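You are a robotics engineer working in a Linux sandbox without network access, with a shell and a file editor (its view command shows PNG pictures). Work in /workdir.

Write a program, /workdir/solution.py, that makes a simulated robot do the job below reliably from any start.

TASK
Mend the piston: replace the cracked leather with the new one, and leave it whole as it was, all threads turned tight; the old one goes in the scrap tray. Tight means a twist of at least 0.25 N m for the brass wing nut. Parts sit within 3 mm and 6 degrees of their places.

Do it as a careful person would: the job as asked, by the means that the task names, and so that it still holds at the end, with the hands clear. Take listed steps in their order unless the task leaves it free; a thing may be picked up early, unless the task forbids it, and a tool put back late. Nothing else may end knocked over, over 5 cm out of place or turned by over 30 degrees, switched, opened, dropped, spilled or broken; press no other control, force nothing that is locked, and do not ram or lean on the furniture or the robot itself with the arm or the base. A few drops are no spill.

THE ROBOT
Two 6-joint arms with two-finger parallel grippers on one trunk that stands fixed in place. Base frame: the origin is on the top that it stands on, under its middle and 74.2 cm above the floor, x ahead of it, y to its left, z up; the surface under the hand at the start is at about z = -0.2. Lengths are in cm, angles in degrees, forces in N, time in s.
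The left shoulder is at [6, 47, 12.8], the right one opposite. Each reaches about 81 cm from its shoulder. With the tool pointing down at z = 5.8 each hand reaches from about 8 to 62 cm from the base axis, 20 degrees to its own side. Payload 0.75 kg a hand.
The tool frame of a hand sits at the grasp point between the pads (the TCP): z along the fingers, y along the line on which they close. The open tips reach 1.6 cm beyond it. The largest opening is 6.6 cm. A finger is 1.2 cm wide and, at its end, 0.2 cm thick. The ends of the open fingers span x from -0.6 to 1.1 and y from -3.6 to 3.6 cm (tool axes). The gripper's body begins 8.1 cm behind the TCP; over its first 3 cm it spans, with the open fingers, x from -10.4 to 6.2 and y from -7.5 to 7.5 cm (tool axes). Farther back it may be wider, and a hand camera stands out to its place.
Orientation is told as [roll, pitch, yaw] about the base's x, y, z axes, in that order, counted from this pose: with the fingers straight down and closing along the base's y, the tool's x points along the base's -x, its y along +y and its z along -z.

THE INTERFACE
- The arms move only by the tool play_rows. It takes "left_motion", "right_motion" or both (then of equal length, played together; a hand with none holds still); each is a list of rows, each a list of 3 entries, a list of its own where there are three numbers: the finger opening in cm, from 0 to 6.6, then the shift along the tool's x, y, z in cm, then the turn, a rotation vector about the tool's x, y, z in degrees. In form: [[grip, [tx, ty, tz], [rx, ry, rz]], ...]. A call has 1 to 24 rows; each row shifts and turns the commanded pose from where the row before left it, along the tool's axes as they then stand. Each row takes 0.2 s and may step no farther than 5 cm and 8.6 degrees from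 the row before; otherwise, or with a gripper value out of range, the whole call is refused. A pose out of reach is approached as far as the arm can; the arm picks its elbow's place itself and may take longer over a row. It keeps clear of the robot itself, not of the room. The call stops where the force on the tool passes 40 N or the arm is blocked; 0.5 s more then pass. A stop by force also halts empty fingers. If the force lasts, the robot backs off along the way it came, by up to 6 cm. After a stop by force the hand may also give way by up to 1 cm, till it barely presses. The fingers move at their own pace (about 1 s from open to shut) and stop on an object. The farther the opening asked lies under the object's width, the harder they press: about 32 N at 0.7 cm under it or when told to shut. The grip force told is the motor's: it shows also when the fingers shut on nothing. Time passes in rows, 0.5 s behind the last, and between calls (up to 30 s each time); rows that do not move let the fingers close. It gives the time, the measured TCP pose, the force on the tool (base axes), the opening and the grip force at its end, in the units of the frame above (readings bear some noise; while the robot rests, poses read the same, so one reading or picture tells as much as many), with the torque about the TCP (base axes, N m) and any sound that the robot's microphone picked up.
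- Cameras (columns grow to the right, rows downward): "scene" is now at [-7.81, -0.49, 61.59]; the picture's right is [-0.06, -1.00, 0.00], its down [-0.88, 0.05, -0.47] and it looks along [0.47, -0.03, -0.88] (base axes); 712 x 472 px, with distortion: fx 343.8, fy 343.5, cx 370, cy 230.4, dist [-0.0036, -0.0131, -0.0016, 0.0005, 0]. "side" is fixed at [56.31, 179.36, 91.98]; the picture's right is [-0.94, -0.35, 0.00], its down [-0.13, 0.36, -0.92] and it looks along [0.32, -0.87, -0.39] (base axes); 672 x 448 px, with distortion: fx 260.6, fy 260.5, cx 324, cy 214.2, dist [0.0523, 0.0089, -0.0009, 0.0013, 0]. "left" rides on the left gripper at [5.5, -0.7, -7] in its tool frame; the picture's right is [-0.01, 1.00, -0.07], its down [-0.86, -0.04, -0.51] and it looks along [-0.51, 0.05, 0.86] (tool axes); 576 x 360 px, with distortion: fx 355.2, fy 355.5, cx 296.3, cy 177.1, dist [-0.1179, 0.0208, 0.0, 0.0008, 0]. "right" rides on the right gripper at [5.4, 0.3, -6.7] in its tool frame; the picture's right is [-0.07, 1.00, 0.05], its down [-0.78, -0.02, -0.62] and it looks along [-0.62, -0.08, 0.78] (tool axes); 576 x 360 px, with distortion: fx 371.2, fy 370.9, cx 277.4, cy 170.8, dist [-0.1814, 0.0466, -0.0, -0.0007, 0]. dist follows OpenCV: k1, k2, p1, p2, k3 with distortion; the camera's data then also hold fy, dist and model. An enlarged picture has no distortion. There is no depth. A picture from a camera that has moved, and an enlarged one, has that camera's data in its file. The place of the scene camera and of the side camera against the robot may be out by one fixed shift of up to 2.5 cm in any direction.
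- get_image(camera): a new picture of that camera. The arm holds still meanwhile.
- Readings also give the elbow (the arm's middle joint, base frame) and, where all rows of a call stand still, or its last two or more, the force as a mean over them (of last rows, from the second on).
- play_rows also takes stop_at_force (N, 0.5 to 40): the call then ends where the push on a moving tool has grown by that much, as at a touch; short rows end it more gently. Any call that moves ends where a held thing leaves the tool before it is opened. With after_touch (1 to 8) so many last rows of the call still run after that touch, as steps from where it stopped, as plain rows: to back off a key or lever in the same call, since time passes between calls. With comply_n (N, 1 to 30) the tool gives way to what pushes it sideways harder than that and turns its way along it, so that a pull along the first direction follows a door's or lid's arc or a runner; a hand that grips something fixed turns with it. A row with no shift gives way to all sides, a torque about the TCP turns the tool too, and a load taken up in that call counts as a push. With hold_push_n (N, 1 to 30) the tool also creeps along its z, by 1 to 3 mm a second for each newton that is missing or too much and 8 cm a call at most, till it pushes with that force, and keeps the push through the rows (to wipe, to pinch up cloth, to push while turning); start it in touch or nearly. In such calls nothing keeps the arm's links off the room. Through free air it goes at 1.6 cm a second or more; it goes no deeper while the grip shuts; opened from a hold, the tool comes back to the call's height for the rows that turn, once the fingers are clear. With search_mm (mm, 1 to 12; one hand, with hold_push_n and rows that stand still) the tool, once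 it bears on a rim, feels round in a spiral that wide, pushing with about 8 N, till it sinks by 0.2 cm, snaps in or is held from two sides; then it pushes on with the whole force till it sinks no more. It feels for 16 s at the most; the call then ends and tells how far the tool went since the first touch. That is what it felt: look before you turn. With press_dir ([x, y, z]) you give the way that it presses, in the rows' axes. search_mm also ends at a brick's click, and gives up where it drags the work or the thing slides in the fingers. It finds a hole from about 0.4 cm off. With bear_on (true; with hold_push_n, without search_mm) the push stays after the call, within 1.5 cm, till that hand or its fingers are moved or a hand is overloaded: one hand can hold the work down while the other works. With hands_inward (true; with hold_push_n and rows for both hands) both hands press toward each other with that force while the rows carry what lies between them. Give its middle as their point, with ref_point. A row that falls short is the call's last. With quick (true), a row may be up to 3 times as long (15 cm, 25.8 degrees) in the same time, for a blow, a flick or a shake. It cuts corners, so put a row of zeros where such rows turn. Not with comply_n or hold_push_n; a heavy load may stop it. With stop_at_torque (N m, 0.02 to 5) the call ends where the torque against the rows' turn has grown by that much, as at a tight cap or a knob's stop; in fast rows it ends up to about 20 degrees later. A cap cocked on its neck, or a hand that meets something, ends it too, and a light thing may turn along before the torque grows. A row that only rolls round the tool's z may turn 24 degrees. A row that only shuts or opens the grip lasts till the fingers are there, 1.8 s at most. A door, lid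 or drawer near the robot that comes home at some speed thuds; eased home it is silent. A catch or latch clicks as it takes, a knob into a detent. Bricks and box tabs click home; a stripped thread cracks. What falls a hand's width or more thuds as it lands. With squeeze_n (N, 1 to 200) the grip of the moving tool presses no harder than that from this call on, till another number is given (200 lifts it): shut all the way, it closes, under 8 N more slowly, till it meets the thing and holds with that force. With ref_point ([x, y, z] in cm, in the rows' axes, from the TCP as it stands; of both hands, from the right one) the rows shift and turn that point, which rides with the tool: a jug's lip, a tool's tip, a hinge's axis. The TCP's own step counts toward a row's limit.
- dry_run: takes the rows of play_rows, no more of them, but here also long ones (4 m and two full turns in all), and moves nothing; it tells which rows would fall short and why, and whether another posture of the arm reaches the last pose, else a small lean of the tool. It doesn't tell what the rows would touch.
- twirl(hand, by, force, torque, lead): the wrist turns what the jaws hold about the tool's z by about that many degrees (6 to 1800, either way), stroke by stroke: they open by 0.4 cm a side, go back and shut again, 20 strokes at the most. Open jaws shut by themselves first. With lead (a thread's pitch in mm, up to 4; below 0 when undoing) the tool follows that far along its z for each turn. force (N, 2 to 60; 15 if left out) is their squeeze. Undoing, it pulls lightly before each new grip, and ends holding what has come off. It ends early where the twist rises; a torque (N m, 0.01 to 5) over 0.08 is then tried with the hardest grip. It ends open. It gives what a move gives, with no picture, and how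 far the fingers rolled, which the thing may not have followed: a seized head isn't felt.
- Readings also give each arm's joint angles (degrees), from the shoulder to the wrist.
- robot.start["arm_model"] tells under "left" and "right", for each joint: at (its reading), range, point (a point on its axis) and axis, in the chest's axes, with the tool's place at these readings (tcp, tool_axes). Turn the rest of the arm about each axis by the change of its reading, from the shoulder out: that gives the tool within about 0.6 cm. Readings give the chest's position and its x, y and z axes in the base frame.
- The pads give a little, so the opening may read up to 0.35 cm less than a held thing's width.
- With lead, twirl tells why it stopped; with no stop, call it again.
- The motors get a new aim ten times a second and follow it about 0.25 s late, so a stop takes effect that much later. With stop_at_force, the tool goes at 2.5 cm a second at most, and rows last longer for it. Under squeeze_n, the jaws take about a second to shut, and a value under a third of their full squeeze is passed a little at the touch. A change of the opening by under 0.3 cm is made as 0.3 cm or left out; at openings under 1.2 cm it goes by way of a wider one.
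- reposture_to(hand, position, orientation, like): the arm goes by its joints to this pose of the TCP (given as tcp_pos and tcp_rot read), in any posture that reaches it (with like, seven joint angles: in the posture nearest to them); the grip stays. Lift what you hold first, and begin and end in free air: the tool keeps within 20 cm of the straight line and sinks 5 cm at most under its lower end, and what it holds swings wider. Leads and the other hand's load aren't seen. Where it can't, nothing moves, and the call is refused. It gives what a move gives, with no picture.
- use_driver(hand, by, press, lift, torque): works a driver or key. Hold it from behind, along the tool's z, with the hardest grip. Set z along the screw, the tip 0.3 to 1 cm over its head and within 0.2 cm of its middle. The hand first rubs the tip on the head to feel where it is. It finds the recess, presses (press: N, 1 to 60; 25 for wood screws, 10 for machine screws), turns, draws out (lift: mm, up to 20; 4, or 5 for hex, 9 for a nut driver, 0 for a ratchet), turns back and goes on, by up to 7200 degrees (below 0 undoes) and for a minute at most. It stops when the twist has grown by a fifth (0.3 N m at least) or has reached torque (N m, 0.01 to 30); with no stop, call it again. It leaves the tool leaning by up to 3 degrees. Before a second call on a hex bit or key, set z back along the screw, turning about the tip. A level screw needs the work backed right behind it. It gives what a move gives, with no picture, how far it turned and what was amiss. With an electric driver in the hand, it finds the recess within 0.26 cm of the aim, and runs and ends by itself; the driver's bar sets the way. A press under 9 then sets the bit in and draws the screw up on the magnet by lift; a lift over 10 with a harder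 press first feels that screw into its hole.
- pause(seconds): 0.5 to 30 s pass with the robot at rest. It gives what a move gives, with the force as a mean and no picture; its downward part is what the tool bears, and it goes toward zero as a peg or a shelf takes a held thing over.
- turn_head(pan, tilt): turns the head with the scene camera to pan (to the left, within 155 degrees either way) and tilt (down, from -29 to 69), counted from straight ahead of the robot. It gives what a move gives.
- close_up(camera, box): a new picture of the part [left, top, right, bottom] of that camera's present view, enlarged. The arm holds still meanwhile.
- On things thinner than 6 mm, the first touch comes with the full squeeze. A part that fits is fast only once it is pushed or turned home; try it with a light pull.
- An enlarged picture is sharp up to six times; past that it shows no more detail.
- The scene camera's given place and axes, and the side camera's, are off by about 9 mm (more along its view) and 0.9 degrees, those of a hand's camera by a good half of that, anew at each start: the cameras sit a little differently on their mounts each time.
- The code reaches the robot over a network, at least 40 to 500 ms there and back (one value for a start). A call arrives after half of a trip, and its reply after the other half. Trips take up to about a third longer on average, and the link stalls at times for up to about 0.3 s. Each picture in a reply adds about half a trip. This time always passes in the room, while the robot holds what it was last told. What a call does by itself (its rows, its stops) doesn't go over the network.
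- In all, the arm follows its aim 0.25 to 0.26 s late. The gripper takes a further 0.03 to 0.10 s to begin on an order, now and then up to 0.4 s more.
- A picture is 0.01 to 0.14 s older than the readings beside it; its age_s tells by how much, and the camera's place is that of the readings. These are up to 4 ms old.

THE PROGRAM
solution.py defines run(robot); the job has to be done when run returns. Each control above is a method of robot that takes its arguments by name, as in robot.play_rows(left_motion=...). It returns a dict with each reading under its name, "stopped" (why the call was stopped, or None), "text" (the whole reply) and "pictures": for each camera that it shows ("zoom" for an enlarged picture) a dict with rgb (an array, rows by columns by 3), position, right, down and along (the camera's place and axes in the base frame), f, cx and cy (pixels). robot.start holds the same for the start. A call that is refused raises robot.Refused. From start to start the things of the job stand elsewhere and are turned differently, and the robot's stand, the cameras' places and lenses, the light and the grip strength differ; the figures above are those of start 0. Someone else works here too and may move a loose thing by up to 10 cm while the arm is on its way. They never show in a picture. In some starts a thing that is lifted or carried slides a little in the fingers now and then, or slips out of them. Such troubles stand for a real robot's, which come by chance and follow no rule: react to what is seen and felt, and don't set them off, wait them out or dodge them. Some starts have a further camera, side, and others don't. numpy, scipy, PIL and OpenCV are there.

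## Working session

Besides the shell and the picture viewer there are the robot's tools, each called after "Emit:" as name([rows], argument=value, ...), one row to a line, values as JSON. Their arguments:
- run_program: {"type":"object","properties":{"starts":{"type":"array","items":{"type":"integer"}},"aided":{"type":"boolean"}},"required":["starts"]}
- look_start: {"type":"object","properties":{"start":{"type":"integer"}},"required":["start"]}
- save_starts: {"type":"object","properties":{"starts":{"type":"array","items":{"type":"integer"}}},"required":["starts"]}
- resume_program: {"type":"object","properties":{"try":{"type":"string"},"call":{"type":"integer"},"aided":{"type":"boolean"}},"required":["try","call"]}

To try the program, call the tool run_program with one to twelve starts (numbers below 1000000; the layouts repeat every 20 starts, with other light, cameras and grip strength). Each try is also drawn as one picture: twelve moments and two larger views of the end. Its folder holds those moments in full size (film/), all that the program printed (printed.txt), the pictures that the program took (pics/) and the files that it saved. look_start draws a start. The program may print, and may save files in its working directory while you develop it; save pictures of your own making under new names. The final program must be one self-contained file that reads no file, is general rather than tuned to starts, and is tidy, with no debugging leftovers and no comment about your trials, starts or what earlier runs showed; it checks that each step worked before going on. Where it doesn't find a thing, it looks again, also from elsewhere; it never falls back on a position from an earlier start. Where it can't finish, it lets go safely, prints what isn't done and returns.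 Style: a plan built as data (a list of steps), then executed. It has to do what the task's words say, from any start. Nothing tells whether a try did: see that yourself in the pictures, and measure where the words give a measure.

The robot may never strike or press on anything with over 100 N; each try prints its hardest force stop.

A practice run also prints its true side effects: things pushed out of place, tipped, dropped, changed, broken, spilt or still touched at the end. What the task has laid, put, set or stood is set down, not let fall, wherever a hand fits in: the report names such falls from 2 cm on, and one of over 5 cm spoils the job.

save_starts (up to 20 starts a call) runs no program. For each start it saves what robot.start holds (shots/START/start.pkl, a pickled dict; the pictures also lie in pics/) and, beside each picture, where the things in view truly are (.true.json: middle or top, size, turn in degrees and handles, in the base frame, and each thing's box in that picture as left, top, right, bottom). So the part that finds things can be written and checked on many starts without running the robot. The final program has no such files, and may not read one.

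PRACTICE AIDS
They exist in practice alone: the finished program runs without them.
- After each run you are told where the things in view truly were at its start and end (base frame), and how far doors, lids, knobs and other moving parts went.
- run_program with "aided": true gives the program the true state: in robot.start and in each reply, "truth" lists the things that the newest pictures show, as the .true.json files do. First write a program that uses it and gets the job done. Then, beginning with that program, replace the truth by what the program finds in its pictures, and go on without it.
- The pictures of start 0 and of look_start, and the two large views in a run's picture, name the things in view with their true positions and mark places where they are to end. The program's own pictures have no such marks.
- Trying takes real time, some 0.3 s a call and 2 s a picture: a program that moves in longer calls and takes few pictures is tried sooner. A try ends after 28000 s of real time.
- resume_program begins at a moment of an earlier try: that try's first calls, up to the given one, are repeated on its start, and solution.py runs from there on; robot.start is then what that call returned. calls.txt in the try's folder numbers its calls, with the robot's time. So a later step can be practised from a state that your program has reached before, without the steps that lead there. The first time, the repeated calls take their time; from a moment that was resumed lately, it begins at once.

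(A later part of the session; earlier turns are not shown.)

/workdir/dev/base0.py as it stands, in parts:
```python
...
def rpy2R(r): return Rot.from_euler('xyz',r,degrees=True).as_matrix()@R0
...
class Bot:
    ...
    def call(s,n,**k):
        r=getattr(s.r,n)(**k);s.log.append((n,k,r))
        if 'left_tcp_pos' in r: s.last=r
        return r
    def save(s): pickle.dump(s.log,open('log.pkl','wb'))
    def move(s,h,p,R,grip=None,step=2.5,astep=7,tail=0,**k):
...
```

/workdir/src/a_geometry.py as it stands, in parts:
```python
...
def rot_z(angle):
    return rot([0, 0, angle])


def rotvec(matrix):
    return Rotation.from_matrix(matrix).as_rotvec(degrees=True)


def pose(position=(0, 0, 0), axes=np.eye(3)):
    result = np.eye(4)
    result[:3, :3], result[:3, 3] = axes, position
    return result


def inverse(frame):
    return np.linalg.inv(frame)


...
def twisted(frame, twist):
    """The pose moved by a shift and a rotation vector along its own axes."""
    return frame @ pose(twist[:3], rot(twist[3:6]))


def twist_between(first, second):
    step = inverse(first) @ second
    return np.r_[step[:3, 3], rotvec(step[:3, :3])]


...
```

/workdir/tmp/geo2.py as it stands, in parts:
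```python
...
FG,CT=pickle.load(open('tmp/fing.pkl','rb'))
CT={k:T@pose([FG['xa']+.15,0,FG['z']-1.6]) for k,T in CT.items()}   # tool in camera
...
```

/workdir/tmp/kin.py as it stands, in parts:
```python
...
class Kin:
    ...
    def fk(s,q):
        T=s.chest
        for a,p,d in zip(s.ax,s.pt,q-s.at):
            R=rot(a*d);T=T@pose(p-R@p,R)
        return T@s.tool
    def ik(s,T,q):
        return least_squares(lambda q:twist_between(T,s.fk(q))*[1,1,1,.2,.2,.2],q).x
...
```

```bash
cd /workdir; cat > tmp/kin3.py <<'E'
from kin import *
D=pickle.load(open('tmp/kin.pkl','rb'))
def loads(q):
    a=np.radians(q[1]+11.3);b=np.radians(q[1]+q[2]);c=np.radians(q[1]+q[2]+q[4])
    w=1.0*np.sin(c);e=3.5*np.sin(b)+w
    return np.array([0,6*np.sin(a)+e,e,0,w,0])
for mode in('none','sag','gain','base'):
  print(mode)
  for (st,h),(am,cp,ca,P,s,out) in D.items():
    K=Kin({'arm_model':am,'chest position':cp,'chest axes':ca},h);C=P@pose([0,0,13*s])
    out=[o for o in out if o[4]>.47]
    def res(x):
        R=[]
        for i,q,A,T,su,F in out:
            dq=x[:6]+(x[6:12]*loads(q)*.1 if mode=='sag' else x[6:12]*(q-out[1][1])*.01 if mode=='gain' else 0)
            m=CT[st,h]@inverse(T)@C;m[:3,3]*=1+x[12]*.003
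            R.append(twist_between(twisted(C,np.r_[x[13:16]*(.03 if mode!='base' else 1),0,0,x[16]*.3]),A@inverse(K.fk(q))@K.fk(q+dq)@twisted(inverse(CT[st,h])@pose([0,0,10]),x[17:23]*[.02,.02,.03,.2,.2,.1])@pose([0,0,-10])@m))
        return np.array(R)
    x=least_squares(lambda x:np.r_[(res(x)*[20,20,10,4,4,2]).ravel(),x[:6]/3,x[6:]],np.zeros(23),loss='soft_l1',max_nfev=12).x
    print(st,h,x[:6],x[6:12],x[12].round(1),res(x).std(0))
for st,h in((0,'left'),(3,'left'),(3,'right')):
    L=pickle.load(open(f'runs/003_start{st}/log.pkl','rb'));K=Kin(L[0][2],h)
    C=tcp(L[0][2],h);qp=K.at
    for i,(n,k,r) in enumerate(L):
        if h+'_motion' in k:
            for g,t,w in k[h+'_motion']: C=twisted(C,np.r_[t,w])
            q=K.ik(tcp(r,h),np.array(r[h+'_joint angles'])[[0,1,3,4,5,6]]);qc=K.ik(C,q)
            if abs(qc-qp).max()>.01 and (st==0 or i%6==0): print(st,i,'dcmd',(qc-qp).round(1),'e',q-qc)
            qp=qc
E
python3 tmp/kin3.py | sed -e 's/  */ /g'
```

```text
none
0 left [-1.32 -0.5 1. 4.17 -0.39 -2.78] [-0. 0. 0. 0. -0. -0.] -4.2 [0.06 0.05 0.08 0.15 0.17 0.14]
0 right [ 1.21 -0.65 0.93 1.28 -4.35 2.48] [ 0. 0. 0. 0. 0. -0.] -0.4 [0.11 0.08 0.11 0.23 0.33 0.24]
3 left [ 0.29 -0.07 -0.14 -1.06 -0.04 1.06] [-0. 0. -0. -0. 0. -0.] -5.5 [0.04 0.03 0.03 0.14 0.24 0.15]
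3 right [-0.97 -0.66 0.5 2.47 -0.01 0.91] [ 0. -0. 0. -0. -0. 0.] -3.4 [0.04 0.03 0.06 0.15 0.22 0.11]
9 left [ 1.78 0.75 -0.2 -3.55 -1.28 -0.93] [ 0. 0. 0. 0. -0. 0.] -4.3 [0.05 0.03 0.05 0.19 0.21 0.19]
9 right [ 0.27 -0.6 0.93 -0.59 -1.36 -2.65] [ 0. 0. -0. -0. 0. -0.] -3.0 [0.04 0.03 0.05 0.17 0.22 0.16]
sag
0 left [-1.33 -0.96 1.03 4.17 -0.36 -2.85] [ 0. 0.73 -0.05 0. -0.21 0. ] -4.4 [0.06 0.05 0.04 0.14 0.17 0.14]
0 right [ 1.19 -1.1 1.15 1.3 -4.57 1.75] [ 0. 0.53 0.06 0. 0.05 -0. ] -2.3 [0.07 0.04 0.08 0.22 0.35 0.24]
3 left [ 0.29 -0.33 -0.03 -1.06 -0.08 1.06] [-0. 0.29 -0.12 -0. -0.08 0. ] -5.5 [0.04 0.03 0.03 0.14 0.22 0.15]
3 right [-0.97 -1.14 0.64 2.48 -0. 0.89] [-0. 0.66 -0.38 0. -0.26 0. ] -3.9 [0.04 0.03 0.03 0.13 0.19 0.11]
9 left [ 1.78 0.51 -0.07 -3.56 -1.28 -0.95] [-0. 0.31 -0.29 -0. -0.01 -0. ] -4.5 [0.05 0.04 0.05 0.18 0.21 0.19]
9 right [ 0.27 -0.63 0.69 -0.59 -1.11 -2.67] [ 0. 0.39 -0.17 0. -0.11 0. ] -5.1 [0.03 0.03 0.03 0.16 0.2 0.16]
gain
0 left [-1.32 -0.57 0.99 4.16 -0.3 -2.87] [ 1.29 1.13 0.34 0.2 0.3 -0.07] -3.1 [0.06 0.05 0.04 0.13 0.17 0.15]
0 right [ 1.23 -0.42 0.6 1.2 -4.12 2.16] [ 0.51 0.92 0.43 -0.07 0.31 -0.17] -1.0 [0.09 0.04 0.08 0.22 0.35 0.24]
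3 left [ 0.29 -0.05 -0.42 -1.05 0.28 1.06] [0.15 1.34 1.01 0.2 0.81 0.17] -2.6 [0.03 0.04 0.03 0.14 0.22 0.14]
3 right [-0.97 -0.64 0.33 2.47 0.2 0.92] [ 0.28 1.36 0.78 -0.09 0.8 0.11] -1.8 [0.04 0.03 0.03 0.13 0.17 0.11]
9 left [ 1.79 0.79 -0.52 -3.55 -0.98 -0.94] [ 0.56 1.26 0.95 0.1 0.68 -0.28] -1.5 [0.05 0.04 0.04 0.18 0.22 0.17]
9 right [ 0.27 -0.27 0.23 -0.59 -0.73 -2.69] [0.48 1.59 1.15 0.59 0.89 0.21] -1.7 [0.03 0.03 0.03 0.16 0.2 0.15]
base
0 left [-0.14 -0.14 0.71 3.67 -0.58 -1.7 ] [-0. 0. -0. -0. 0. 0.] -0.6 [0.08 0.09 0.06 0.23 0.16 0.19]
0 right [-0.48 -0.74 0.91 1.32 -4.67 1.91] [ 0. -0. 0. 0. -0. -0.] -0.6 [0.1 0.04 0.1 0.21 0.33 0.24]
3 left [ 0.57 -0.03 0.09 -1.07 -0.13 1.11] [-0. -0. -0. -0. 0. 0.] -4.5 [0.04 0.03 0.03 0.15 0.24 0.16]
3 right [-1.32 -0.39 1.04 2.48 -0.76 0.77] [-0. 0. 0. -0. -0. 0.] -0.6 [0.07 0.03 0.07 0.14 0.22 0.1 ]
9 left [ 1.27 0.88 -0.07 -3.52 -1.45 -0.91] [-0. 0. 0. -0. 0. 0.] -2.9 [0.05 0.04 0.05 0.19 0.21 0.2 ]
9 right [ 0.16 -0.09 0.66 -0.58 -1.19 -2.7 ] [ 0. -0. 0. 0. -0. -0.] -4.2 [0.03 0.03 0.03 0.17 0.2 0.16]
0 1 dcmd [ -2.6 -32.1 33.2 -0.1 -1.7 -2.5] e [ 0.11 0.55 -0.33 -0.01 -0.35 0.11]
0 5 dcmd [ 0. 0. -0. -0.1 -0. -75.5] e [ 0.15 0.16 0.15 -0.09 -0.35 0.57]
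0 6 dcmd [ 9.4 11. 27.7 -8. -15. 10.8] e [ 0.08 -1.4 -0.28 0.12 0.13 -0.11]
0 19 dcmd [ -9.4 -11. -27.7 8. 15. -10.8] e [ 0.33 0.2 1.05 -0.4 -0.55 0.17]
0 20 dcmd [ 28.6 22.8 0.5 0. -23.3 28.6] e [ 0.12 -0.95 1.02 -0.5 -0.08 0.13]
0 22 dcmd [ 0. 19.3 -25. -0. 5.7 0. ] e [ 0.25 -0.78 0.85 -0.5 -0.37 0.31]
0 24 dcmd [ 0. 4.3 -6.4 -0. 2.1 0. ] e [ 0.25 -0.77 0.75 -0.5 -0.28 0.3 ]
0 26 dcmd [-0. -4.3 6.4 0. -2.1 -0. ] e [ 0.27 1.67 -0.37 -0.49 0.21 0.32]
0 28 dcmd [-0. -4.1 5.8 0. -1.7 -0. ] e [ 0.24 1.55 -0.48 -0.5 0.33 0.21]
0 30 dcmd [ 0. 4.1 -5.8 -0. 1.7 0. ] e [ 0.25 -0.61 0.47 -0.5 -0.16 0.31]
0 32 dcmd [-2.6 0.1 -0.1 -0. 0. -2.6] e [ 0.35 -0.54 0.33 -0.49 -0.11 0.41]
0 34 dcmd [ 2.6 -0.1 0.1 0. -0. 2.6] e [ 0.1 -0.43 0.15 -0.5 -0.02 0.06]
0 36 dcmd [ 2.6 0.1 -0.1 0. 0. 2.6] e [ 0.02 -0.54 0.31 -0.51 -0.05 -0.02]
0 38 dcmd [-2.6 -0.1 0.1 -0. -0. -2.6] e [ 0.34 -0.44 0.14 -0.5 -0. 0.4 ]
0 40 dcmd [ 0. 0.1 -4. -0. 3.9 -0. ] e [ 0.36 -0.49 0.62 -0.5 -0.12 0.38]
0 42 dcmd [-0. -0.1 4. 0. -3.9 0. ] e [ 0.28 -0.48 -0.28 -0.5 0.26 0.33]
0 44 dcmd [ 3.6 0.2 0.1 -8. 0.2 3.7] e [ 0.04 -0.54 -0.32 -0.25 0.07 -0.02]
0 46 dcmd [-3.6 -0.2 -0.1 8. -0.2 -3.7] e [ 0.49 -0.38 -0.11 -0.8 0.2 0.45]
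0 48 dcmd [-3.6 0.2 0.1 8. 0.2 -3.7] e [ 0.32 -0.57 -0.11 -0.75 -0.21 0.36]
0 50 dcmd [ 3.6 -0.2 -0.1 -8. -0.2 3.7] e [ 0.02 -0.4 -0.01 -0.4 0.01 0.07]
0 52 dcmd [ 0. 6. -8.7 -0. 10.7 0. ] e [ 0.05 -0.67 0.62 -0.38 -0.15 0.13]
0 54 dcmd [ -0. -6. 8.7 0. -10.7 -0. ] e [ 0.14 1.54 -0.16 -0.4 0.22 0.19]
0 56 dcmd [ -0. -5.6 8.3 0. -10.7 -0. ] e [ 0.16 1.55 -0.28 -0.42 0.33 0.19]
0 58 dcmd [ 0. 5.6 -8.3 -0. 10.7 0. ] e [ 0.19 -0.86 0.84 -0.5 -0.39 0.15]
0 60 dcmd [ 0. -0. 0. -0. -0. -30.] e [ 0.31 -0.43 0.27 -0.57 -0.04 0.67]
0 62 dcmd [-0. -0. 0. 0. 0. 60.] e [ 0.26 -0.43 0.26 -0.46 -0.03 0.02]
0 64 dcmd [-0. -0. 0. 0. -0. 30.] e [ 0.22 -0.43 0.28 -0.52 -0.15 0.07]
0 66 dcmd [ 0. -21.3 28.5 -0. -22.2 -60. ] e [ 0.46 1.17 -0.32 -0.7 0.46 0.47]
0 68 dcmd [ -0. -12.3 23.9 0. -11.6 -0. ] e [ 0.43 0.72 -0.22 -0.72 0.3 0.38]
0 70 dcmd [ 0. 19.4 -6.8 -0. -2.6 0. ] e [ 0.37 -0.94 0.74 -0.75 0.11 0.47]
0 72 dcmd [-8.9 0.7 -0.8 1. 0.2 -9.4] e [ 0.2 -0.93 0.62 -0.52 -0.16 0.17]
0 74 dcmd [17.8 -0. 0. -1.9 -0. 18.9] e [ 0.02 -0.76 0.48 -0.79 -0.12 0.05]
0 76 dcmd [ -8.9 -23.6 21.1 1. -7.6 -9.5] e [ 0.19 0.68 -0.36 -0.64 0.38 0.3 ]
0 78 dcmd [ 0. 8. -2.5 0.1 -25.4 -0. ] e [ 0.03 -0.96 0.79 -0.83 0.17 0.18]
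0 80 dcmd [ 0. 0.5 -28.6 -0.1 63.1 0.1] e [ 0.08 -0.94 0.64 -0.5 -0.19 0.19]
0 82 dcmd [-28.6 -13.5 -10.3 -0. 23.7 -28.6] e [ 0.09 0.42 0.7 0.02 -0.31 0.15]
0 163 dcmd [ -2.7 -9.9 22.1 38.7 -45.6 -25.9] e [-0.15 0.16 -0.15 -0.74 0.45 0.18]
0 164 dcmd [ 15.6 15.7 3.4 8.6 -27.2 -5.9] e [-0.13 -0.97 -0.3 -0.67 0.33 0.44]
3 6 dcmd [ 8.4 11.3 27.5 -7.2 -14.8 9.7] e [ 0.05 -0.81 -0.16 -0.31 0.25 0.32]
3 24 dcmd [ 0. 5.5 -9.2 0. 3.7 0. ] e [ 0.03 0.37 0.29 -1.11 0.15 0.01]
3 30 dcmd [ 0. 4.8 -7.7 0. 2.8 0. ] e [ 0.13 0.14 0.5 -1. 0.06 0.09]
3 36 dcmd [ 2.4 0.1 -0.2 0. 0.1 2.4] e [-0.03 0.11 0.69 -0.97 -0.06 -0.07]
3 42 dcmd [-0. -0.7 4.9 -0. -4.3 0. ] e [ 0.22 0.28 0.08 -0.9 0.15 0.18]
3 48 dcmd [-3.3 0.2 0.1 8. 0.1 -2.6] e [ 0.32 0.19 0.57 -0.83 -0.27 0.57]
3 54 dcmd [ -0. -7.8 12.8 0. -13. -0. ] e [ 0.05 2.47 0.02 -0.59 0.21 0.14]
3 60 dcmd [ 0. -0. 0. -0. -0. -30.] e [ 0.09 0.1 0.61 -0.62 -0.02 0.49]
3 66 dcmd [ -0. -23.3 35. -0. -26.7 -60. ] e [ 0.33 1.84 0.14 -0.8 0.13 0.46]
3 72 dcmd [-7.7 0.6 -0.8 0.8 0.3 -8.1] e [-0.16 -0.33 0.99 -0.89 -0.37 0.29]
3 78 dcmd [ 0. 7.2 -3.3 0. -23.9 -0. ] e [ 0.1 -0.22 0.94 -1.61 0.28 1.31]
3 84 dcmd [ 8.6 11.3 27.5 -7.3 -14.8 9.9] e [-0.48 -0.86 -0.32 -0.04 -0.08 -0.36]
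3 102 dcmd [ 0. 6.2 -10.6 0. 4.4 0. ] e [ 0.27 0.47 -0.77 -0.31 0.5 0.16]
3 108 dcmd [ 0. 5.1 -8.4 0. 3.3 0. ] e [ 0.29 0.31 -0.4 -0.3 0.29 0.21]
3 114 dcmd [-2.3 0.1 -0.2 -0. 0.1 -2.3] e [ 0.54 0.19 -0.12 -0.41 0.02 0.55]
3 120 dcmd [ 0. -0.9 5.4 -0. -4.5 0. ] e [ 0.11 0.6 -0.19 -0.4 0.19 0.12]
3 126 dcmd [ 3.2 0.1 0.1 -8. 0.1 2.2] e [ 0. 0.56 0.29 -0.37 -0.27 -0.25]
3 132 dcmd [ -0. -8.9 15.1 0. -14.2 0. ] e [ 0.34 2.23 -0.37 -0.59 0.24 0.22]
3 138 dcmd [ 0. -0. 0. -0. -0. -30.] e [ 0.26 0.04 0.03 -0.67 -0.11 0.03]
3 144 dcmd [ 0. -24.1 37.2 -0. -28. -60. ] e [ 0.53 1.76 -0.4 -0.87 0.45 0.79]
3 150 dcmd [ 7.5 0.5 -0.8 -0.8 0.3 7.9] e [-0.1 0.01 0.29 -0.69 -0.22 0.16]
3 156 dcmd [ 0. 7. -3.4 0. -23.6 -0. ] e [-0.1 -0.63 0.08 -1.08 1.35 0.55]
3 162 dcmd [ 8.6 10.6 -14.5 0. 3.9 8.6] e [ 0.08 -0.05 -0.07 -0.5 0.4 -0.05]
3 168 dcmd [-0. -0. 0. 0. -0. 45.] e [ 0.13 0.09 -0.32 -0.54 0.07 -0. ]
```

```bash
cd /workdir; cat > tmp/kin4.py <<'E'
from kin import *
def jac(K,q):
    T=K.fk(q);J=[]
    for e in np.eye(6):
        U=K.fk(q+e*.01);J.append(np.r_[(U[:3,3]-T[:3,3])/100,np.radians(rotvec(U[:3,:3]@T[:3,:3].T))]/np.radians(.01))
    return np.array(J)
for st in(0,3,9):
  L=pickle.load(open(f'runs/003_start{st}/log.pkl','rb'))
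  for h in('left','right'):
    K=Kin(L[0][2],h)
    C=tcp(L[0][2],h);C0=C;data=[]
    for i,(n,k,r) in enumerate(L):
        if h+'_motion' in k:
            if 'reach' in r['text']: break
            for g,t,w in k[h+'_motion']: C=twisted(C,np.r_[t,w])
            q=K.ik(tcp(r,h),np.array(r[h+'_joint angles'])[[0,1,3,4,5,6]])
            tau=jac(K,q)@np.r_[r.get(h+'_mean force',r[h+'_force']),r[h+'_torque']]
            qc=K.ik(C,q);B=np.array([(K.ik(twisted(C0,e*.1)@inverse(C0)@C,qc)-qc)/.1 for e in np.eye(6)]).T
            data.append((q-qc,B,tau,q))
    e,B,tau,q=[np.array(a) for a in zip(*data)]
    f=lambda x:(e-B@x[:6]-tau*x[6:])
    x=least_squares(lambda x:f(x).ravel(),np.zeros(12)).x
    print(st,h,len(e),x[:6],'deg/Nm',x[6:].round(3).tolist(),'res',f(x).std(0),'e std',(e-B@x[:6]).std(0))
    if st==9 and h=='left':
        for a,b,d in zip(q[3:],(e-B@x[:6])[3:],np.diff(q,axis=0)[2:]): print(a.round(0),d.round(1),b)
E
python3 tmp/kin4.py | sed -e 's/  */ /g'
```

```text
0 left 43 [ 0.12 0.07 -0.24 0.08 -0.44 0.08] deg/Nm [0.306, -0.006, 0.276, -1.207, -0.141, 2.02] res [0.15 0.81 0.25 0.17 0.22 0.19] e std [0.16 0.81 0.44 0.2 0.25 0.19]
0 right 11 [ 0.12 -0.12 -0.54 -0.7 -0.47 -0.15] deg/Nm [0.916, 0.72, 0.284, -0.307, 0.094, 5.191] res [0.09 0.44 0.26 0.05 0.12 0.17] e std [0.15 0.53 0.37 0.06 0.14 0.19]
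3 left 43 [ 0.06 -0.07 -0.28 -0.86 -0.48 -0.14] deg/Nm [0.793, -0.392, 0.241, -0.35, -0.125, 2.983] res [0.17 0.84 0.34 0.26 0.29 0.23] e std [0.2 0.87 0.48 0.26 0.32 0.24]
3 right 46 [ 0.01 0.14 -0.03 0.4 -0.31 -0.02] deg/Nm [0.276, -0.393, 0.139, 0.277, -0.032, -1.576] res [0.25 0.77 0.38 0.18 0.33 0.26] e std [0.26 0.81 0.43 0.18 0.33 0.26]
9 left 43 [ 0.12 -0.17 0.03 -0.2 -0.15 0.26] deg/Nm [0.049, -0.334, 0.129, 0.535, -0.037, 1.499] res [0.26 1.06 0.46 0.23 0.32 0.27] e std [0.26 1.07 0.49 0.23 0.33 0.27]
[ 54. -16. 127. -6. 93. -13.] [-0. 0.1 0.2 -0. -0.2 0. ] [-0.3 -1.3 -0.34 0.43 0.17 -0.22]
[ 54. -16. 127. -6. 92. -13.] [-0. -0. 0.1 0. -0.2 -0. ] [-0.32 -1.32 -0.27 0.45 0.02 -0.23]
[ 54. -16. 127. -6. 92. -13.] [ 0. 0.2 0.1 -0. -0. 0. ] [-0.31 -1.16 -0.22 0.41 0. -0.21]
[ 54. -16. 127. -6. 92. -13.] [0. 0. 0. 0. 0. 0.] [-0.31 -1.16 -0.22 0.41 0. -0.21]
[ 54. -16. 127. -6. 92. -13.] [0. 0. 0. 0. 0. 0.] [-0.31 -1.16 -0.22 0.41 0. -0.21]
[ 47. -27. 101. 0. 106. -21.] [ -7.2 -10.5 -25.5 5.8 13.5 -8.2] [-0.79 0.03 1.47 0.35 -0.96 -0.48]
[68. 10. 82. -0. 87. -0.] [ 21.3 36.9 -18.7 -0.2 -19. 21.3] [-0.27 -1.11 1.07 0.11 -0.38 -0.06]
[ 68. 35. 43. -0. 101. 0.] [ 0.2 24.8 -39.3 -0. 14.3 0.3] [-0.06 -0.51 -0.06 0.11 -0.06 0.28]
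[ 68. 45. 26. -0. 109. 0.] [ 0. 9.5 -17.1 -0. 7.7 0. ] [-0.02 0.01 -0.87 0.12 0.34 0.33]
[ 68. 38. 43. -0. 101. 0.] [ 0. -6.8 16.4 -0.1 -7.5 -0.1] [-0.01 2.13 -0.72 0.02 0.17 0.2 ]
[68. 32. 53. -0. 97. 0.] [-0. -5.9 10. -0. -4. -0.1] [-0.05 2.31 -1.21 0.01 0.48 0.07]
[ 68. 35. 43. -0. 101. 0.] [ 0. 3.5 -9.7 -0. 4. 0.1] [-0.04 -0.29 -0.46 0.01 0.13 0.17]
[ 66. 36. 42. -0. 102. -2.] [-2.1 0.2 -0.4 0. 0.2 -2.1] [ 0.04 -0.2 -0.66 0.03 0.24 0.26]
[ 68. 35. 43. -0. 101. -0.] [ 2.1 -0.1 0.5 -0. -0.3 1.9] [-0.12 -0.15 -0.4 0.01 0.02 -0. ]
[ 70. 35. 43. -0. 101. 2.] [ 2.1 -0.1 0.2 -0. -0.1 2.1] [-0.22 -0.4 0.03 -0.01 -0.15 -0.11]
[ 68. 36. 43. -0. 101. 0.] [-2. 0.2 -0.1 0. 0.1 -1.9] [ 0.02 -0.09 -0.26 0.01 0.03 0.24]
[ 68. 37. 36. -0. 107. 0.] [-0.1 1.5 -7. -0. 5.2 -0.1] [-0.09 -0.5 0.03 0.01 -0.15 0.13]
[ 68. 37. 43. -0. 101. 0.] [-0. 0. 7.3 0. -5.6 -0. ] [-0.13 1.44 0.04 0.01 -0.3 0.09]
[ 71. 37. 43. -8. 101. 1.] [ 2.7 0. -0.4 -7.9 0.5 1.1] [-0.5 1.33 -0.5 0.26 0.21 -0.28]
[ 68. 37. 43. -0. 101. 0.] [-2.6 0. 0.4 7.8 -0.5 -1.1] [ 0. 1.49 0.07 -0.09 -0.28 0.1 ]
[ 65. 37. 43. 8. 102. -1.] [-3.1 0.2 -0.4 8. 0.6 -1.1] [ 0.02 1.6 -0.47 -0.25 0.27 0.53]
[ 68. 37. 43. -0. 102. -0.] [ 2.6 -0.2 0. -7.7 -0. 0.9] [-0.45 1.57 -0.3 0.21 0.31 -0.1 ]
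[ 68. 51. 13. -0. 123. -0.] [ 0.1 14.1 -29.6 -0.2 21.3 0.1] [-0.33 -0.88 0.77 0.03 -0.51 0.07]
[ 68. 38. 43. -0. 102. -0.] [ -0.1 -13.6 29.2 0.2 -21.2 -0.1] [-0.38 2.03 -0.66 0.21 0.4 -0.13]
[68. 29. 57. -0. 87. -0.] [ 0.1 -8.4 14.6 -0.2 -14.4 0.1] [-0.27 1.89 -0.39 0.02 0.08 -0.03]
[ 68. 35. 43. -0. 101. -0.] [ 0. 5.8 -13.9 -0.1 14.1 0.1] [-0.25 -0.53 0.07 -0.09 0.03 0.05]
[ 68. 35. 43. -0. 101. -30.] [ -0. 0.3 -0.3 0. -0. -29.6] [-0.25 -0.27 -0.24 -0.04 0.02 0.45]
[ 68. 35. 43. -0. 101. 30.] [ 0. -0.1 0.2 0.1 0. 59.3] [-0.24 -0.39 -0.04 0.06 0.04 -0.22]
[ 68. 35. 43. -0. 101. 60.] [-0. 0. -0.1 0.1 0. 30.2] [-0.24 -0.35 -0.14 0.14 0.09 -0. ]
[68. 10. 86. -1. 70. 1.] [ 0.3 -24.8 42.7 -0.5 -31.1 -59.4] [ 0.01 1.24 0.06 -0.31 0.08 0.57]
[ 68. -2. 113. -0. 55. 0.] [ -0.2 -12.6 27.1 0.3 -15. -0.5] [-0.19 0.89 -0.02 -0. 0.01 0.08]
[ 68. 14. 103. -0. 57. 0.] [ 0.1 16. -9.8 0. 2.1 -0.1] [-0.1 -0.81 0.37 0.01 -0.28 0.02]
[ 61. 15. 102. 1. 58. -7.] [-6.8 0.7 -1. 0.8 0.5 -7.2] [ 0.2 -0.62 0.13 0.07 -0.12 0.3 ]
[ 75. 14. 102. -1. 58. 7.] [13.7 -0.2 -0.1 -1.4 0.2 14.5] [-0.31 -0.81 0.02 0.04 0.06 -0.1 ]
[ 68. -5. 126. -0. 45. 1.] [ -6.6 -19.5 24.3 0.5 -13.3 -6.6] [ 0.23 0.93 -0.5 -0.18 0.45 0.71]
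[ 68. 0. 123. -1. 22. 1.] [ -0.1 5.2 -3.2 -0.4 -23.1 0. ] [ 0.19 -0.69 -0.06 -0.48 0.53 0.65]
[68. 1. 95. -0. 84. -0.] [ -0.4 0.6 -28.4 0.7 62.1 -0.8] [-0.27 -1.12 0.71 0.01 -0.51 -0.05]
[ 47. -26. 100. 0. 106. -21.] [-21.1 -26.8 5.4 0.3 22.7 -21.1] [-0.53 0.45 0.43 0.39 -0.44 -0.2 ]
[ 44. -36. 122. 38. 61. -54.] [ -2.6 -10. 21.3 37.9 -45. -32.7] [-0.42 0.37 -0.41 -0.29 0.38 0.5 ]
[ 59. -22. 125. 47. 35. -61.] [ 14.9 14.3 3.4 8.9 -26.8 -6.8] [-0.9 -1. -0.37 -0.03 0.72 -0.28]
9 right 46 [ 0.04 -0.01 -0.06 0.03 -0.2 0.12] deg/Nm [0.271, -0.673, 0.204, 0.322, -0.047, 0.634] res [0.15 0.75 0.31 0.16 0.28 0.21] e std [0.15 0.81 0.39 0.16 0.28 0.21]
```

```bash
cd /workdir; cat > dev/e3.py <<'E'
import sys
def run(robot):
    b=Bot(robot);so=sys.stdout;sys.stdout=open('out.txt','w')
    try:
        h='left';y0=-70
        b.move('right',[20,-32,31],rpy2R([0,0,0]))
        b.move(h,[20,10,30],rpy2R([0,0,y0]))
        b.move(h,[23,0,22],rpy2R([0,0,y0]))
        def st(t,w=(0,0,0),n=1,rows=1):
            for i in range(n): b.call('play_rows',left_motion=[[6.6,list(t),list(w)]]*rows)
        r=b.call('dry_run',left_motion=[[6.6,[0,0,0],[0,0,0]]]);print(r['text'])
        r=b.call('dry_run',left_motion=[[6.6,[-30,0,0],[0,0,0]]]);print(r['text'])
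        for s in(1,3,10): b.call('pause',seconds=s)
        for ax,d in((2,.15),(0,.06),(1,.06)):
            e=np.eye(3)[ax]*d
            st(e,n=12);st(e*0,n=2);st(-e,n=20);st(e*0,n=2);st(e,n=8)
        for ax in(0,1):
            e=np.eye(3)[ax]*.4
            st(e*0,e,n=6);st(e*0,-e,n=12);st(e*0,e,n=6)
        b.move(h,[20.3,7.5,22],rpy2R([0,0,y0]))
        for k in range(2):
            st([0,0,.25],n=10,rows=4);st([0,0,-.25],n=10,rows=4)
        r=b.call('reposture_to',hand='left',position=[22,3,22],orientation=[0,0,y0]);print(r['text'])
        st([0,0,0],n=2)
        r=b.call('reposture_to',hand='left',position=[22,3,21],orientation=[0,0,y0])
        r=b.call('reposture_to',hand='left',position=[22,3,21],orientation=[0,0,y0])
        r=b.call('reposture_to',hand='left',position=[22.1,3,21],orientation=[0,0,y0])
    finally: b.save();sys.stdout.close();sys.stdout=so
E
cat dev/base0.py dev/e3.py > solution.py
```

```text
(no output)
```

Emit:
run_program(starts=[9])

```text
start 9: the program ran to its end; ended at 256 s after 235 calls; force stops 0; side effects: none; picture: runs/004_start9/film.png
truly, at the start (base frame, cm): new leather middle [26.2, 18.2, 0.7], turned -103.0 degrees; brass follower middle [25.3, -0.9, 8.8], turned -84.0 degrees; red rubber valve middle [25.3, -0.9, 10.6], turned -84.0 degrees; steel valve guard middle [25.3, -0.9, 11.9], turned -84.0 degrees; white spacer middle [25.3, -0.9, 13.1], turned -84.0 degrees; brass wing nut middle [25.3, -0.9, 14.9], turned -84.0 degrees; cracked leather middle [25.3, -0.9, 8.0], turned -84.0 degrees; scrap tray top [29.2, -21.0, 0.3], turned -78.0 degrees; scrap tray middle [29.2, -21.0, 1.2], turned -78.0 degrees; piston leaflet middle [53.8, 15.1, 12.8], turned -70.0 degrees
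truly, at the end (base frame, cm): new leather middle [26.2, 18.2, 0.7], turned -103.0 degrees; brass follower middle [25.3, -0.9, 8.8], turned -84.0 degrees; red rubber valve middle [25.3, -0.9, 10.6], turned -84.0 degrees; steel valve guard middle [25.3, -0.9, 11.9], turned -84.0 degrees; white spacer middle [25.3, -0.9, 13.1], turned -84.0 degrees; brass wing nut middle [25.3, -0.9, 14.9], turned -84.0 degrees; cracked leather middle [25.3, -0.9, 8.0], turned -84.0 degrees; scrap tray top [29.2, -21.0, 0.3], turned -78.0 degrees; scrap tray middle [29.2, -21.0, 1.2], turned -78.0 degrees; piston leaflet middle [53.8, 15.1, 12.8], turned -70.0 degrees
```

```bash
cd /workdir; head -12 runs/004_start9/out.txt | cut -c1-400; cat > tmp/kin5.py <<'E'
from kin import *
L=pickle.load(open(sys.argv[1]+'/log.pkl','rb'));h='left';K=Kin(L[0][2],h)
C=tcp(L[0][2],h);O=pose([23,0,22],rot_z(-70)@TOOL_DOWN)
for i,(n,k,r) in enumerate(L):
    if h+'_tcp_pos' not in r: continue
    for g,t,w in k.get(h+'_motion',[]): C=twisted(C,np.r_[t,w])
    if n=='reposture_to': C=pose(k['position'],O[:3,:3])
    q=K.ik(tcp(r,h),np.array(r[h+'_joint angles'])[[0,1,3,4,5,6]]);qc=K.ik(C,q)
    if i>2 and (i%2==0 or i>228 or i<10): print(i,twist_between(O,C)[:5],twist_between(O,tcp(r,h))[:5],'e',(q-qc)[:5].round(1))
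E
python3 tmp/kin5.py runs/004_start9 | sed -e 's/  */ /g' -e 's/-\?0\. /0 /g'
```

```text
1 right cmd [ 20. -32.  31.] [0. 0. 0.] err [0.19 0.33 0.03] [ 0.2 -0.  -0.1] F [1.6, 2.9, 2.5] [0.13, -0.07, -0.02] w 6.59 0.1 t 2.3 []
2 left cmd [20. 10. 30.] [  0.   0. -70.] err [ 0.31 -0.32 -0.74] [1.16 0.32 0.8 ] F [2.3, -6.9, 4.2] [0.08, -0.01, -0.01] w 6.59 0.1 t 5.2 []
3 left cmd [23.  0. 22.] [  0.   0. -70.] err [0.06 0.38 0.5 ] [-0.21 -0.29  0.1 ] F [-3.0, 8.4, -3.8] [-0.1, -0.05, -0.02] w 6.59 0.1 t 7.1 []
every row is in reach
left hand would fall short: row 1 (row 1: the arm is stretched; short by 27.0 cm and 0.0 degrees; no clear posture reaches the last pose from here)
189 left cmd [20.3  7.5 22. ] [  0.   0. -70.] err [ 0.24 -0.47 -0.95] [ 1.29  0.26 -0.  ] F [2.0, -6.3, 2.1] [0.1, 0.02, 0.01] w 6.59 0.0 t 189.7 []
clock: 251.2
left_tcp_pos: [21.84, 3.18, 21.43]
left_tcp_rot: [0.2, 0.6, -69.8]
left_force: [-1.5, 5.9, -3.1]
left_torque: [-0.08, -0.07, 0.01]
left_width: 6.59
3 [ 0 0 0 0 -0.] [ 0.34 0.19 -0.5 -0.2 -0.3 ] e [-0.1 -1. 0.8 -0.2 -0.1]
6 [ 0 0 0 0 -0.] [ 0.28 0.19 -0.52 -0.2 -0.3 ] e [-0.1 -0.9 0.4 -0.2 0.1]
7 [ 0 0 0 0 -0.] [ 0.28 0.19 -0.52 -0.2 -0.3 ] e [-0.1 -0.9 0.4 -0.2 0.1]
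8 [ 0 0 0 0 -0.] [ 0.28 0.19 -0.52 -0.2 -0.3 ] e [-0.1 -0.9 0.4 -0.2 0.1]
9 [ 0 0 0.15 0 0 ] [ 0.24 0.16 -0.37 -0.2 -0.2 ] e [-0.1 -0.6 0 -0.2 0.4]
10 [ 0 0 0.3 0 0 ] [ 0.18 0.13 -0.33 -0.2 -0.3 ] e [-0.1 -0.4 -0.5 -0.2 0.6]
12 [ 0 0 0.6 0 0 ] [ 0.05 0.12 -0.13 -0.2 -0.5 ] e [-0.1 -0.2 -1. -0.2 0.8]
14 [ 0 0 0.9 0 0 ] [ 0.02 0.1 0.5 -0.2 -0.2 ] e [0 0 -0.7 -0.2 0.6]
16 [ 0 0 1.2 0 0 ] [-0.02 0.11 0.8 -0.2 -0.1 ] e [0 0.2 -1.1 -0.2 0.8]
18 [ 0 0 1.5 0 0 ] [-0.03 0.11 1.28 -0.2 0 ] e [0 0.2 -0.8 -0.2 0.6]
20 [ 0 0 1.8 0 0 ] [-0.09 0.1 1.52 -0.2 0 ] e [0 0.4 -1.2 -0.2 0.8]
22 [ 0 0 1.8 0 0 ] [-0.09 0.1 1.53 -0.2 0 ] e [0 0.4 -1.2 -0.2 0.8]
24 [ 0 0 1.5 0 0 ] [-0.06 0.1 1.53 -0.2 0.1 ] e [0 0.3 -0.4 -0.2 0.2]
26 [ 0 0 1.2 0 0 ] [-0.02 0.1 1.02 -0.2 0 ] e [0 0.1 -0.6 -0.2 0.5]
28 [ 0 0 0.9 0 0 ] [ 0.07 0.09 0.86 -0.2 0.1 ] e [0 -0.1 0.1 -0.2 0.1]
30 [ 0 0 0.6 0 0 ] [ 0.07 0.09 0.41 -0.2 -0.1 ] e [0 -0.2 0 -0.2 0.1]
32 [ 0 0 0.3 0 0 ] [ 0.14 0.09 -0.11 -0.2 -0.3 ] e [0 -0.5 0 -0.2 0.2]
34 [ 0 0 0 0 -0.] [ 0.1 0.11 -0.39 -0.2 -0.3 ] e [0 -0.4 -0.1 -0.2 0.2]
36 [ 0 0 -0.3 0 0 ] [ 0.11 0.1 -0.59 -0.2 -0.2 ] e [0 -0.4 0 -0.2 0.1]
38 [ 0 0 -0.6 0 0 ] [ 0.06 0.1 -0.99 -0.2 -0.3 ] e [0 -0.2 -0.4 -0.2 0.3]
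40 [ 0 0 -0.9 0 0 ] [ 0.09 0.11 -1.26 -0.2 -0.2 ] e [0 -0.2 -0.4 -0.2 0.4]
42 [ 0 0 -1.2 0 0 ] [ 0.05 0.1 -1.61 -0.2 -0.3 ] e [0 -0.1 -0.6 -0.2 0.4]
44 [ 0 0 -1.2 0 0 ] [ 0.04 0.1 -1.61 -0.2 -0.3 ] e [0 -0.1 -0.7 -0.2 0.5]
46 [ 0 0 -0.9 0 0 ] [-0.03 0.06 -1.21 -0.2 -0.1 ] e [ 0 0.3 -1.1 -0.2 0.7]
48 [ 0 0 -0.6 0 0 ] [-0.13 0.08 -0.85 -0.2 0 ] e [0 0.7 -1.6 -0.2 1. ]
50 [ 0 0 -0.3 0 0 ] [-0.12 0.07 -0.15 -0.2 0.4 ] e [0 0.8 -1. -0.2 0.6]
52 [ 0 0 0 0 -0.] [-0.18 0.08 0.32 -0.2 0.6 ] e [0 1. -1.1 -0.2 0.7]
54 [ 0.12 0 0 0 0 ] [-0.12 0.03 0.68 -0.2 1. ] e [ 0 1.4 -1.1 -0.2 0.7]
56 [ 0.24 0 0 0 0 ] [-0.04 0.05 1.35 -0.2 1.7 ] e [ 0 1.9 -0.5 -0.2 0.4]
58 [ 0.36 0 0 0 0 ] [-0.04 0.05 1.35 -0.2 1.7 ] e [ 0 2.2 -1.2 -0.2 0.6]
60 [ 0.48 0 0 0 0 ] [ 0.09 0.05 1.35 -0.2 1.8 ] e [ 0 2.3 -1.3 -0.2 0.8]
62 [ 0.6 0 0 0 0 ] [ 0.24 0.05 1.36 -0.2 1.9 ] e [ 0 2.3 -1.3 -0.2 0.8]
64 [ 0.72 0 0 0 0 ] [ 0.36 0.06 1.44 -0.2 1.9 ] e [ 0 2.2 -1. -0.2 0.6]
66 [ 0.72 0 0 0 0 ] [ 0.36 0.06 1.45 -0.2 1.9 ] e [ 0 2.2 -0.9 -0.2 0.6]
68 [ 0.6 0 0 0 0 ] [ 0.36 0.06 1.45 -0.2 1.9 ] e [ 0 1.9 -0.3 -0.2 0.4]
70 [ 0.48 0 0 0 0 ] [ 0.33 0.07 1.11 -0.2 1.5 ] e [ 0 1.4 -0.2 -0.2 0.3]
72 [ 0.36 0 0 0 0 ] [ 0.22 0.06 0.71 -0.2 1. ] e [ 0 1. -0.4 -0.2 0.3]
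74 [ 0.24 0 0 0 0 ] [ 0.16 0.06 0.46 -0.2 0.7 ] e [ 0 0.7 -0.3 -0.2 0.3]
76 [ 0.12 0 0 0 0 ] [ 0.13 0.05 0.18 -0.2 0.4 ] e [ 0 0.3 -0.1 -0.2 0.2]
78 [ 0 0 0 0 -0.] [ 0.06 0.03 -0.06 -0.2 0.1 ] e [ 0 0 0 -0.2 0.2]
80 [-0.12 0 0 0 0 ] [ 0.06 0.05 -0.39 -0.2 -0.2 ] e [ 0 -0.5 0.1 -0.2 0.2]
82 [-0.24 0 0 0 0 ] [-0.07 0.05 -0.42 -0.2 -0.3 ] e [ 0 -0.6 0.2 -0.2 0.1]
84 [-0.36 0 0 0 0 ] [-0.22 0.04 -0.4 -0.2 -0.3 ] e [ 0 -0.5 0.1 -0.2 0.1]
86 [-0.48 0 0 0 0 ] [-0.36 0.04 -0.42 -0.2 -0.3 ] e [ 0 -0.4 -0.1 -0.2 0.2]
88 [-0.48 0 0 0 0 ] [-0.36 0.04 -0.42 -0.2 -0.3 ] e [ 0 -0.4 -0.1 -0.2 0.2]
90 [-0.36 0 0 0 0 ] [-0.36 0.05 -0.42 -0.2 -0.3 ] e [ 0 0 -0.8 -0.2 0.5]
92 [-0.24 0 0 0 0 ] [-0.33 0.05 -0.34 -0.2 -0.1 ] e [ 0 0.5 -1.5 -0.2 0.9]
94 [-0.12 0 0 0 0 ] [-0.23 0.05 0.16 -0.2 0.5 ] e [ 0 0.8 -1.1 -0.2 0.8]
96 [ 0 0 0 0 -0.] [-0.21 0.05 0.52 -0.2 0.8 ] e [ 0 1.2 -1.1 -0.2 0.6]
98 [ 0 0.12 0 0 0 ] [-0.2 0.05 0.55 -0.2 0.8 ] e [ 0.2 1.2 -0.9 -0.2 0.5]
100 [ 0 0.24 0 0 0 ] [-0.2 0.05 0.56 -0.2 0.8 ] e [ 0.3 1.1 -0.9 -0.2 0.5]
102 [ 0 0.36 0 0 0 ] [-0.21 0.14 0.69 -0.2 0.9 ] e [ 0.3 1.2 -0.7 -0.2 0.4]
104 [ 0 0.48 0 0 0 ] [-0.16 0.32 0.83 -0.2 1.1 ] e [ 0.3 1.2 -0.4 -0.2 0.3]
106 [ 0 0.6 0 0 0 ] [-0.18 0.41 0.83 -0.2 1.1 ] e [ 0.3 1.2 -0.5 -0.2 0.4]
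108 [ 0 0.72 0 0 0 ] [-0.16 0.56 0.83 -0.2 1.1 ] e [ 0.3 1.2 -0.4 -0.2 0.3]
110 [ 0 0.72 0 0 0 ] [-0.16 0.56 0.83 -0.2 1.1 ] e [ 0.3 1.2 -0.4 -0.2 0.3]
112 [ 0 0.6 0 0 0 ] [-0.16 0.56 0.83 -0.2 1.1 ] e [ 0.1 1.2 -0.4 -0.2 0.3]
114 [ 0 0.48 0 0 0 ] [-0.16 0.56 0.83 -0.2 1.1 ] e [0 1.2 -0.4 -0.2 0.3]
116 [ 0 0.36 0 0 0 ] [-0.16 0.56 0.82 -0.2 1.1 ] e [-0.1 1.2 -0.4 -0.2 0.3]
118 [ 0 0.24 0 0 0 ] [-0.22 0.41 0.73 -0.2 0.9 ] e [-0.1 1.2 -0.7 -0.2 0.3]
120 [ 0 0.12 0 0 0 ] [-0.21 0.32 0.71 -0.2 0.9 ] e [-0.1 1.2 -0.7 -0.2 0.4]
122 [ 0 0 0 0 -0.] [-0.21 0.26 0.71 -0.2 0.9 ] e [-0.2 1.2 -0.7 -0.2 0.4]
124 [ 0 -0.12 0 0 0 ] [-0.22 0.07 0.7 -0.2 0.9 ] e [-0.1 1.2 -0.7 -0.2 0.4]
126 [ 0 -0.24 0 0 0 ] [-0.22 -0.1 0.69 -0.2 0.9 ] e [-0.1 1.2 -0.8 -0.2 0.4]
128 [ 0 -0.36 0 0 0 ] [-0.2 -0.23 0.69 -0.2 0.9 ] e [-0.1 1.2 -0.7 -0.2 0.4]
130 [ 0 -0.48 0 0 0 ] [-0.19 -0.4 0.72 -0.2 0.9 ] e [0 1.1 -0.5 -0.2 0.3]
132 [ 0 -0.48 0 0 0 ] [-0.19 -0.4 0.72 -0.2 0.9 ] e [0 1.1 -0.5 -0.2 0.3]
134 [ 0 -0.36 0 0 0 ] [-0.17 -0.4 0.72 -0.2 1. ] e [ 0.1 1.2 -0.6 -0.2 0.4]
136 [ 0 -0.24 0 0 0 ] [-0.16 -0.4 0.72 -0.2 1. ] e [ 0.3 1.1 -0.6 -0.2 0.4]
138 [ 0 -0.12 0 0 0 ] [-0.16 -0.37 0.72 -0.2 1. ] e [ 0.4 1.2 -0.6 -0.2 0.4]
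140 [ 0 0 0 0 -0.] [-0.17 -0.23 0.69 -0.2 1. ] e [ 0.3 1.2 -0.7 -0.2 0.5]
142 [ 0 0 0 0.8 0 ] [-0.22 -0.06 0.94 0.5 1.1 ] e [ 0.2 1.3 -0.4 -0.3 0.2]
144 [ 0 0 0 1.6 0 ] [-0.21 -0.12 0.99 1. 1.1 ] e [ 0.4 1.2 -0.2 -0.6 0 ]
146 [ 0 0 0 2.4 0 ] [-0.21 -0.12 0.98 2. 1.09] e [ 0.3 1.2 -0.2 -0.4 0 ]
148 [ 0 0 0 1.6 0 ] [-0.16 0.01 0.84 1.6 1.2 ] e [0 1.3 -0.5 0 0.5]
150 [ 0 0 0 0.8 0 ] [-0.14 0.12 0.71 0.8 1.1 ] e [-0.1 1.2 -0.6 0 0.6]
152 [ 0 0 0 0 -0.] [-0.14 0.09 0.71 0 1.1 ] e [-0.1 1.2 -0.6 0 0.5]
154 [ 0 0 0 -0.8 0 ] [-0.14 0.11 0.7 -0.8 1.1 ] e [-0.1 1.2 -0.6 0 0.6]
156 [ 0 0 0 -1.6 0 ] [-0.15 0.04 0.68 -1.7 1. ] e [0 1.1 -0.6 -0.1 0.5]
158 [ 0 0 0 -2.4 0 ] [-0.15 0.06 0.67 -2.5 1. ] e [0 1.1 -0.6 -0.1 0.5]
160 [ 0 0 0 -1.6 0 ] [-0.2 -0.12 0.66 -1.9 0.9 ] e [ 0.2 1.2 -0.8 -0.3 0.5]
162 [ 0 0 0 -0.8 0 ] [-0.22 -0.1 0.83 -1.3 1. ] e [ 0.3 1.3 -0.5 -0.5 0.3]
164 [ 0 0 0 0 -0.] [-0.16 -0.09 0.96 -0.4 1.2 ] e [ 0.3 1.2 -0.2 -0.4 0.2]
166 [ 0 0 0 0 0.8] [-0.02 -0.06 0.18 -0.2 1.1 ] e [ 0.1 0.3 -0.1 -0.2 0.1]
168 [ 0 0 0 0 1.6] [ 0.1 -0.06 -0.37 -0.3 1.2 ] e [ 0.2 -0.5 0.1 -0.3 0 ]
170 [ 0 0 0 0 2.4] [ 0.1 -0.09 -0.38 -0.2 1.8 ] e [ 0.2 -0.7 0.5 -0.2 -0.4]
172 [ 0 0 0 0 1.6] [ 0.02 -0.05 -0.32 -0.4 1.6 ] e [ 0.2 0.2 -1. -0.4 0.8]
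174 [ 0 0 0 0 0.8] [-0.21 -0.06 0.56 -0.2 1.5 ] e [ 0.1 1.1 -0.8 -0.2 0.4]
176 [ 0 0 0 0 -0.] [-0.3 -0.08 1.45 -0.2 1.9 ] e [ 0.2 2.1 -0.8 -0.2 0.6]
178 [ 0 0 0 0 -0.8] [-0.28 -0.05 1.49 -0.3 1.3 ] e [ 0.2 2.2 -0.9 -0.3 0.8]
180 [ 0 0 0 0 -1.6] [-0.35 -0.05 1.47 -0.3 0.6 ] e [ 0.2 2.6 -1.5 -0.3 1.1]
182 [ 0 0 0 0 -2.4] [-0.4 -0.12 1.46 -0.1 -0.6 ] e [ 0.2 2.3 -1. -0.1 0.6]
184 [ 0 0 0 0 -1.6] [-0.21 -0.06 1.13 -0.3 -0.3 ] e [ 0.2 1.4 -0.1 -0.3 0.1]
186 [ 0 0 0 0 -0.8] [-0.06 -0.06 0.81 -0.3 -0.1 ] e [ 0.2 0.4 0.8 -0.3 -0.6]
188 [ 0 0 0 0 -0.] [ 0.08 -0.08 -0.4 -0.2 -0.4 ] e [ 0.2 -0.4 -0.1 -0.2 0.1]
190 [ 7.97 0.03 1. 0 0 ] [ 7.7 0.11 1.91 -0.2 1.4 ] e [0 1.6 -0.5 -0.2 0.3]
192 [ 7.97 0.03 3. 0 0 ] [ 7.8 0.06 3.8 -0.2 1.3 ] e [ 0 1.4 -0.4 -0.2 0.3]
194 [ 7.97 0.03 5. 0 0 ] [ 7.84 0.06 5.52 -0.2 0.9 ] e [ 0.1 1. -0.4 -0.2 0.3]
196 [ 7.97 0.03 7. 0 0 ] [ 7.86 0.05 7.05 -0.1 0.2 ] e [ 0 0.4 -0.4 -0.1 0.3]
198 [ 7.97 0.03 9. 0 0 ] [ 7.87 0.04 8.4 -0.1 -0.6 ] e [ 0 -0.5 -0.5 -0.1 0.4]
200 [ 7.97 0.03 9. 0 0 ] [ 8.03 0.03 9.03 -0.1 0 ] e [ 0 -0.1 0.2 -0.1 -0.1]
202 [ 7.97 0.03 7. 0 0 ] [ 8.08 0.03 7.67 -0.1 0.9 ] e [ 0 0.7 0.4 -0.1 -0.1]
204 [ 7.97 0.03 5. 0 0 ] [ 8.01 0.06 6.16 -0.2 1.6 ] e [ 0 1.3 0.4 -0.2 -0.1]
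206 [ 7.97 0.03 3. 0 0 ] [ 7.93 0.08 4.35 -0.2 1.7 ] e [ 0 1.5 0.5 -0.2 -0.3]
208 [ 7.97 0.03 1. 0 0 ] [ 7.81 0.09 2.21 -0.2 1.6 ] e [ 0 1.5 0.2 -0.2 -0.1]
210 [ 7.97 0.03 1. 0 0 ] [ 7.76 0.13 1.88 -0.2 1.4 ] e [-0.1 1.4 -0.3 -0.2 0.3]
212 [ 7.97 0.03 3. 0 0 ] [ 7.71 0.09 3.57 -0.2 1.1 ] e [ 0 1.4 -0.8 -0.2 0.6]
214 [ 7.97 0.03 5. 0 0 ] [ 7.79 0.06 5.35 -0.2 0.7 ] e [ 0.1 0.9 -0.6 -0.2 0.4]
216 [ 7.97 0.03 7. 0 0 ] [ 7.88 0.05 6.97 -0.1 0.2 ] e [ 0 0.3 -0.5 -0.1 0.4]
218 [ 7.97 0.03 9. 0 0 ] [ 7.9 0.02 8.35 -0.1 -0.6 ] e [ 0.1 -0.6 -0.5 -0.1 0.4]
220 [ 7.97 0.03 9. 0 0 ] [ 8.19 0.03 9.04 -0.1 0.1 ] e [ 0 -0.3 0.5 -0.1 -0.1]
222 [ 7.97 0.03 7. 0 0 ] [ 8.13 0.04 7.71 -0.1 0.8 ] e [ 0 0.5 0.7 -0.1 -0.4]
224 [ 7.97 0.03 5. 0 0 ] [ 8.01 0.07 6.07 -0.2 1.4 ] e [ 0 1.2 0.4 -0.2 -0.2]
226 [ 7.97 0.03 3. 0 0 ] [ 7.93 0.12 4.25 -0.2 1.7 ] e [0 1.5 0.3 -0.2 -0.1]
228 [ 7.97 0.03 1. 0 0 ] [ 7.85 0.09 2.32 -0.2 1.7 ] e [ 0 1.5 0.4 -0.2 -0.2]
229 [ 7.97 0.03 0 0 0 ] [ 7.86 0.12 1.32 -0.2 1.7 ] e [0 1.4 0.6 -0.2 -0.3]
230 [3.16 0.09 0 0 0 ] [ 3.38 0 0.57 -0.2 0.6 ] e [ 0.2 -0.2 1.4 -0.2 -0.6]
231 [3.16 0.09 0 0 0 ] [ 3.31 -0.01 0.5 -0.1 0.8 ] e [ 0.2 0.2 0.7 -0.1 -0.1]
232 [3.16 0.09 0 0 0 ] [ 3.31 -0.01 0.5 -0.1 0.8 ] e [ 0.2 0.2 0.7 -0.1 -0.1]
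233 [3.16 0.09 1. 0 0 ] [ 3.17 0 1.27 -0.1 0.6 ] e [ 0.1 0.4 -0.1 -0.1 0.3]
234 [3.16 0.09 1. 0 0 ] [ 3.17 0 1.28 -0.1 0.6 ] e [ 0.1 0.4 -0.1 -0.1 0.3]
235 [3.13 0.18 1. 0 0 ] [ 3.15 0.06 1.29 -0.1 0.6 ] e [ 0.2 0.4 -0.1 -0.1 0.3]
```

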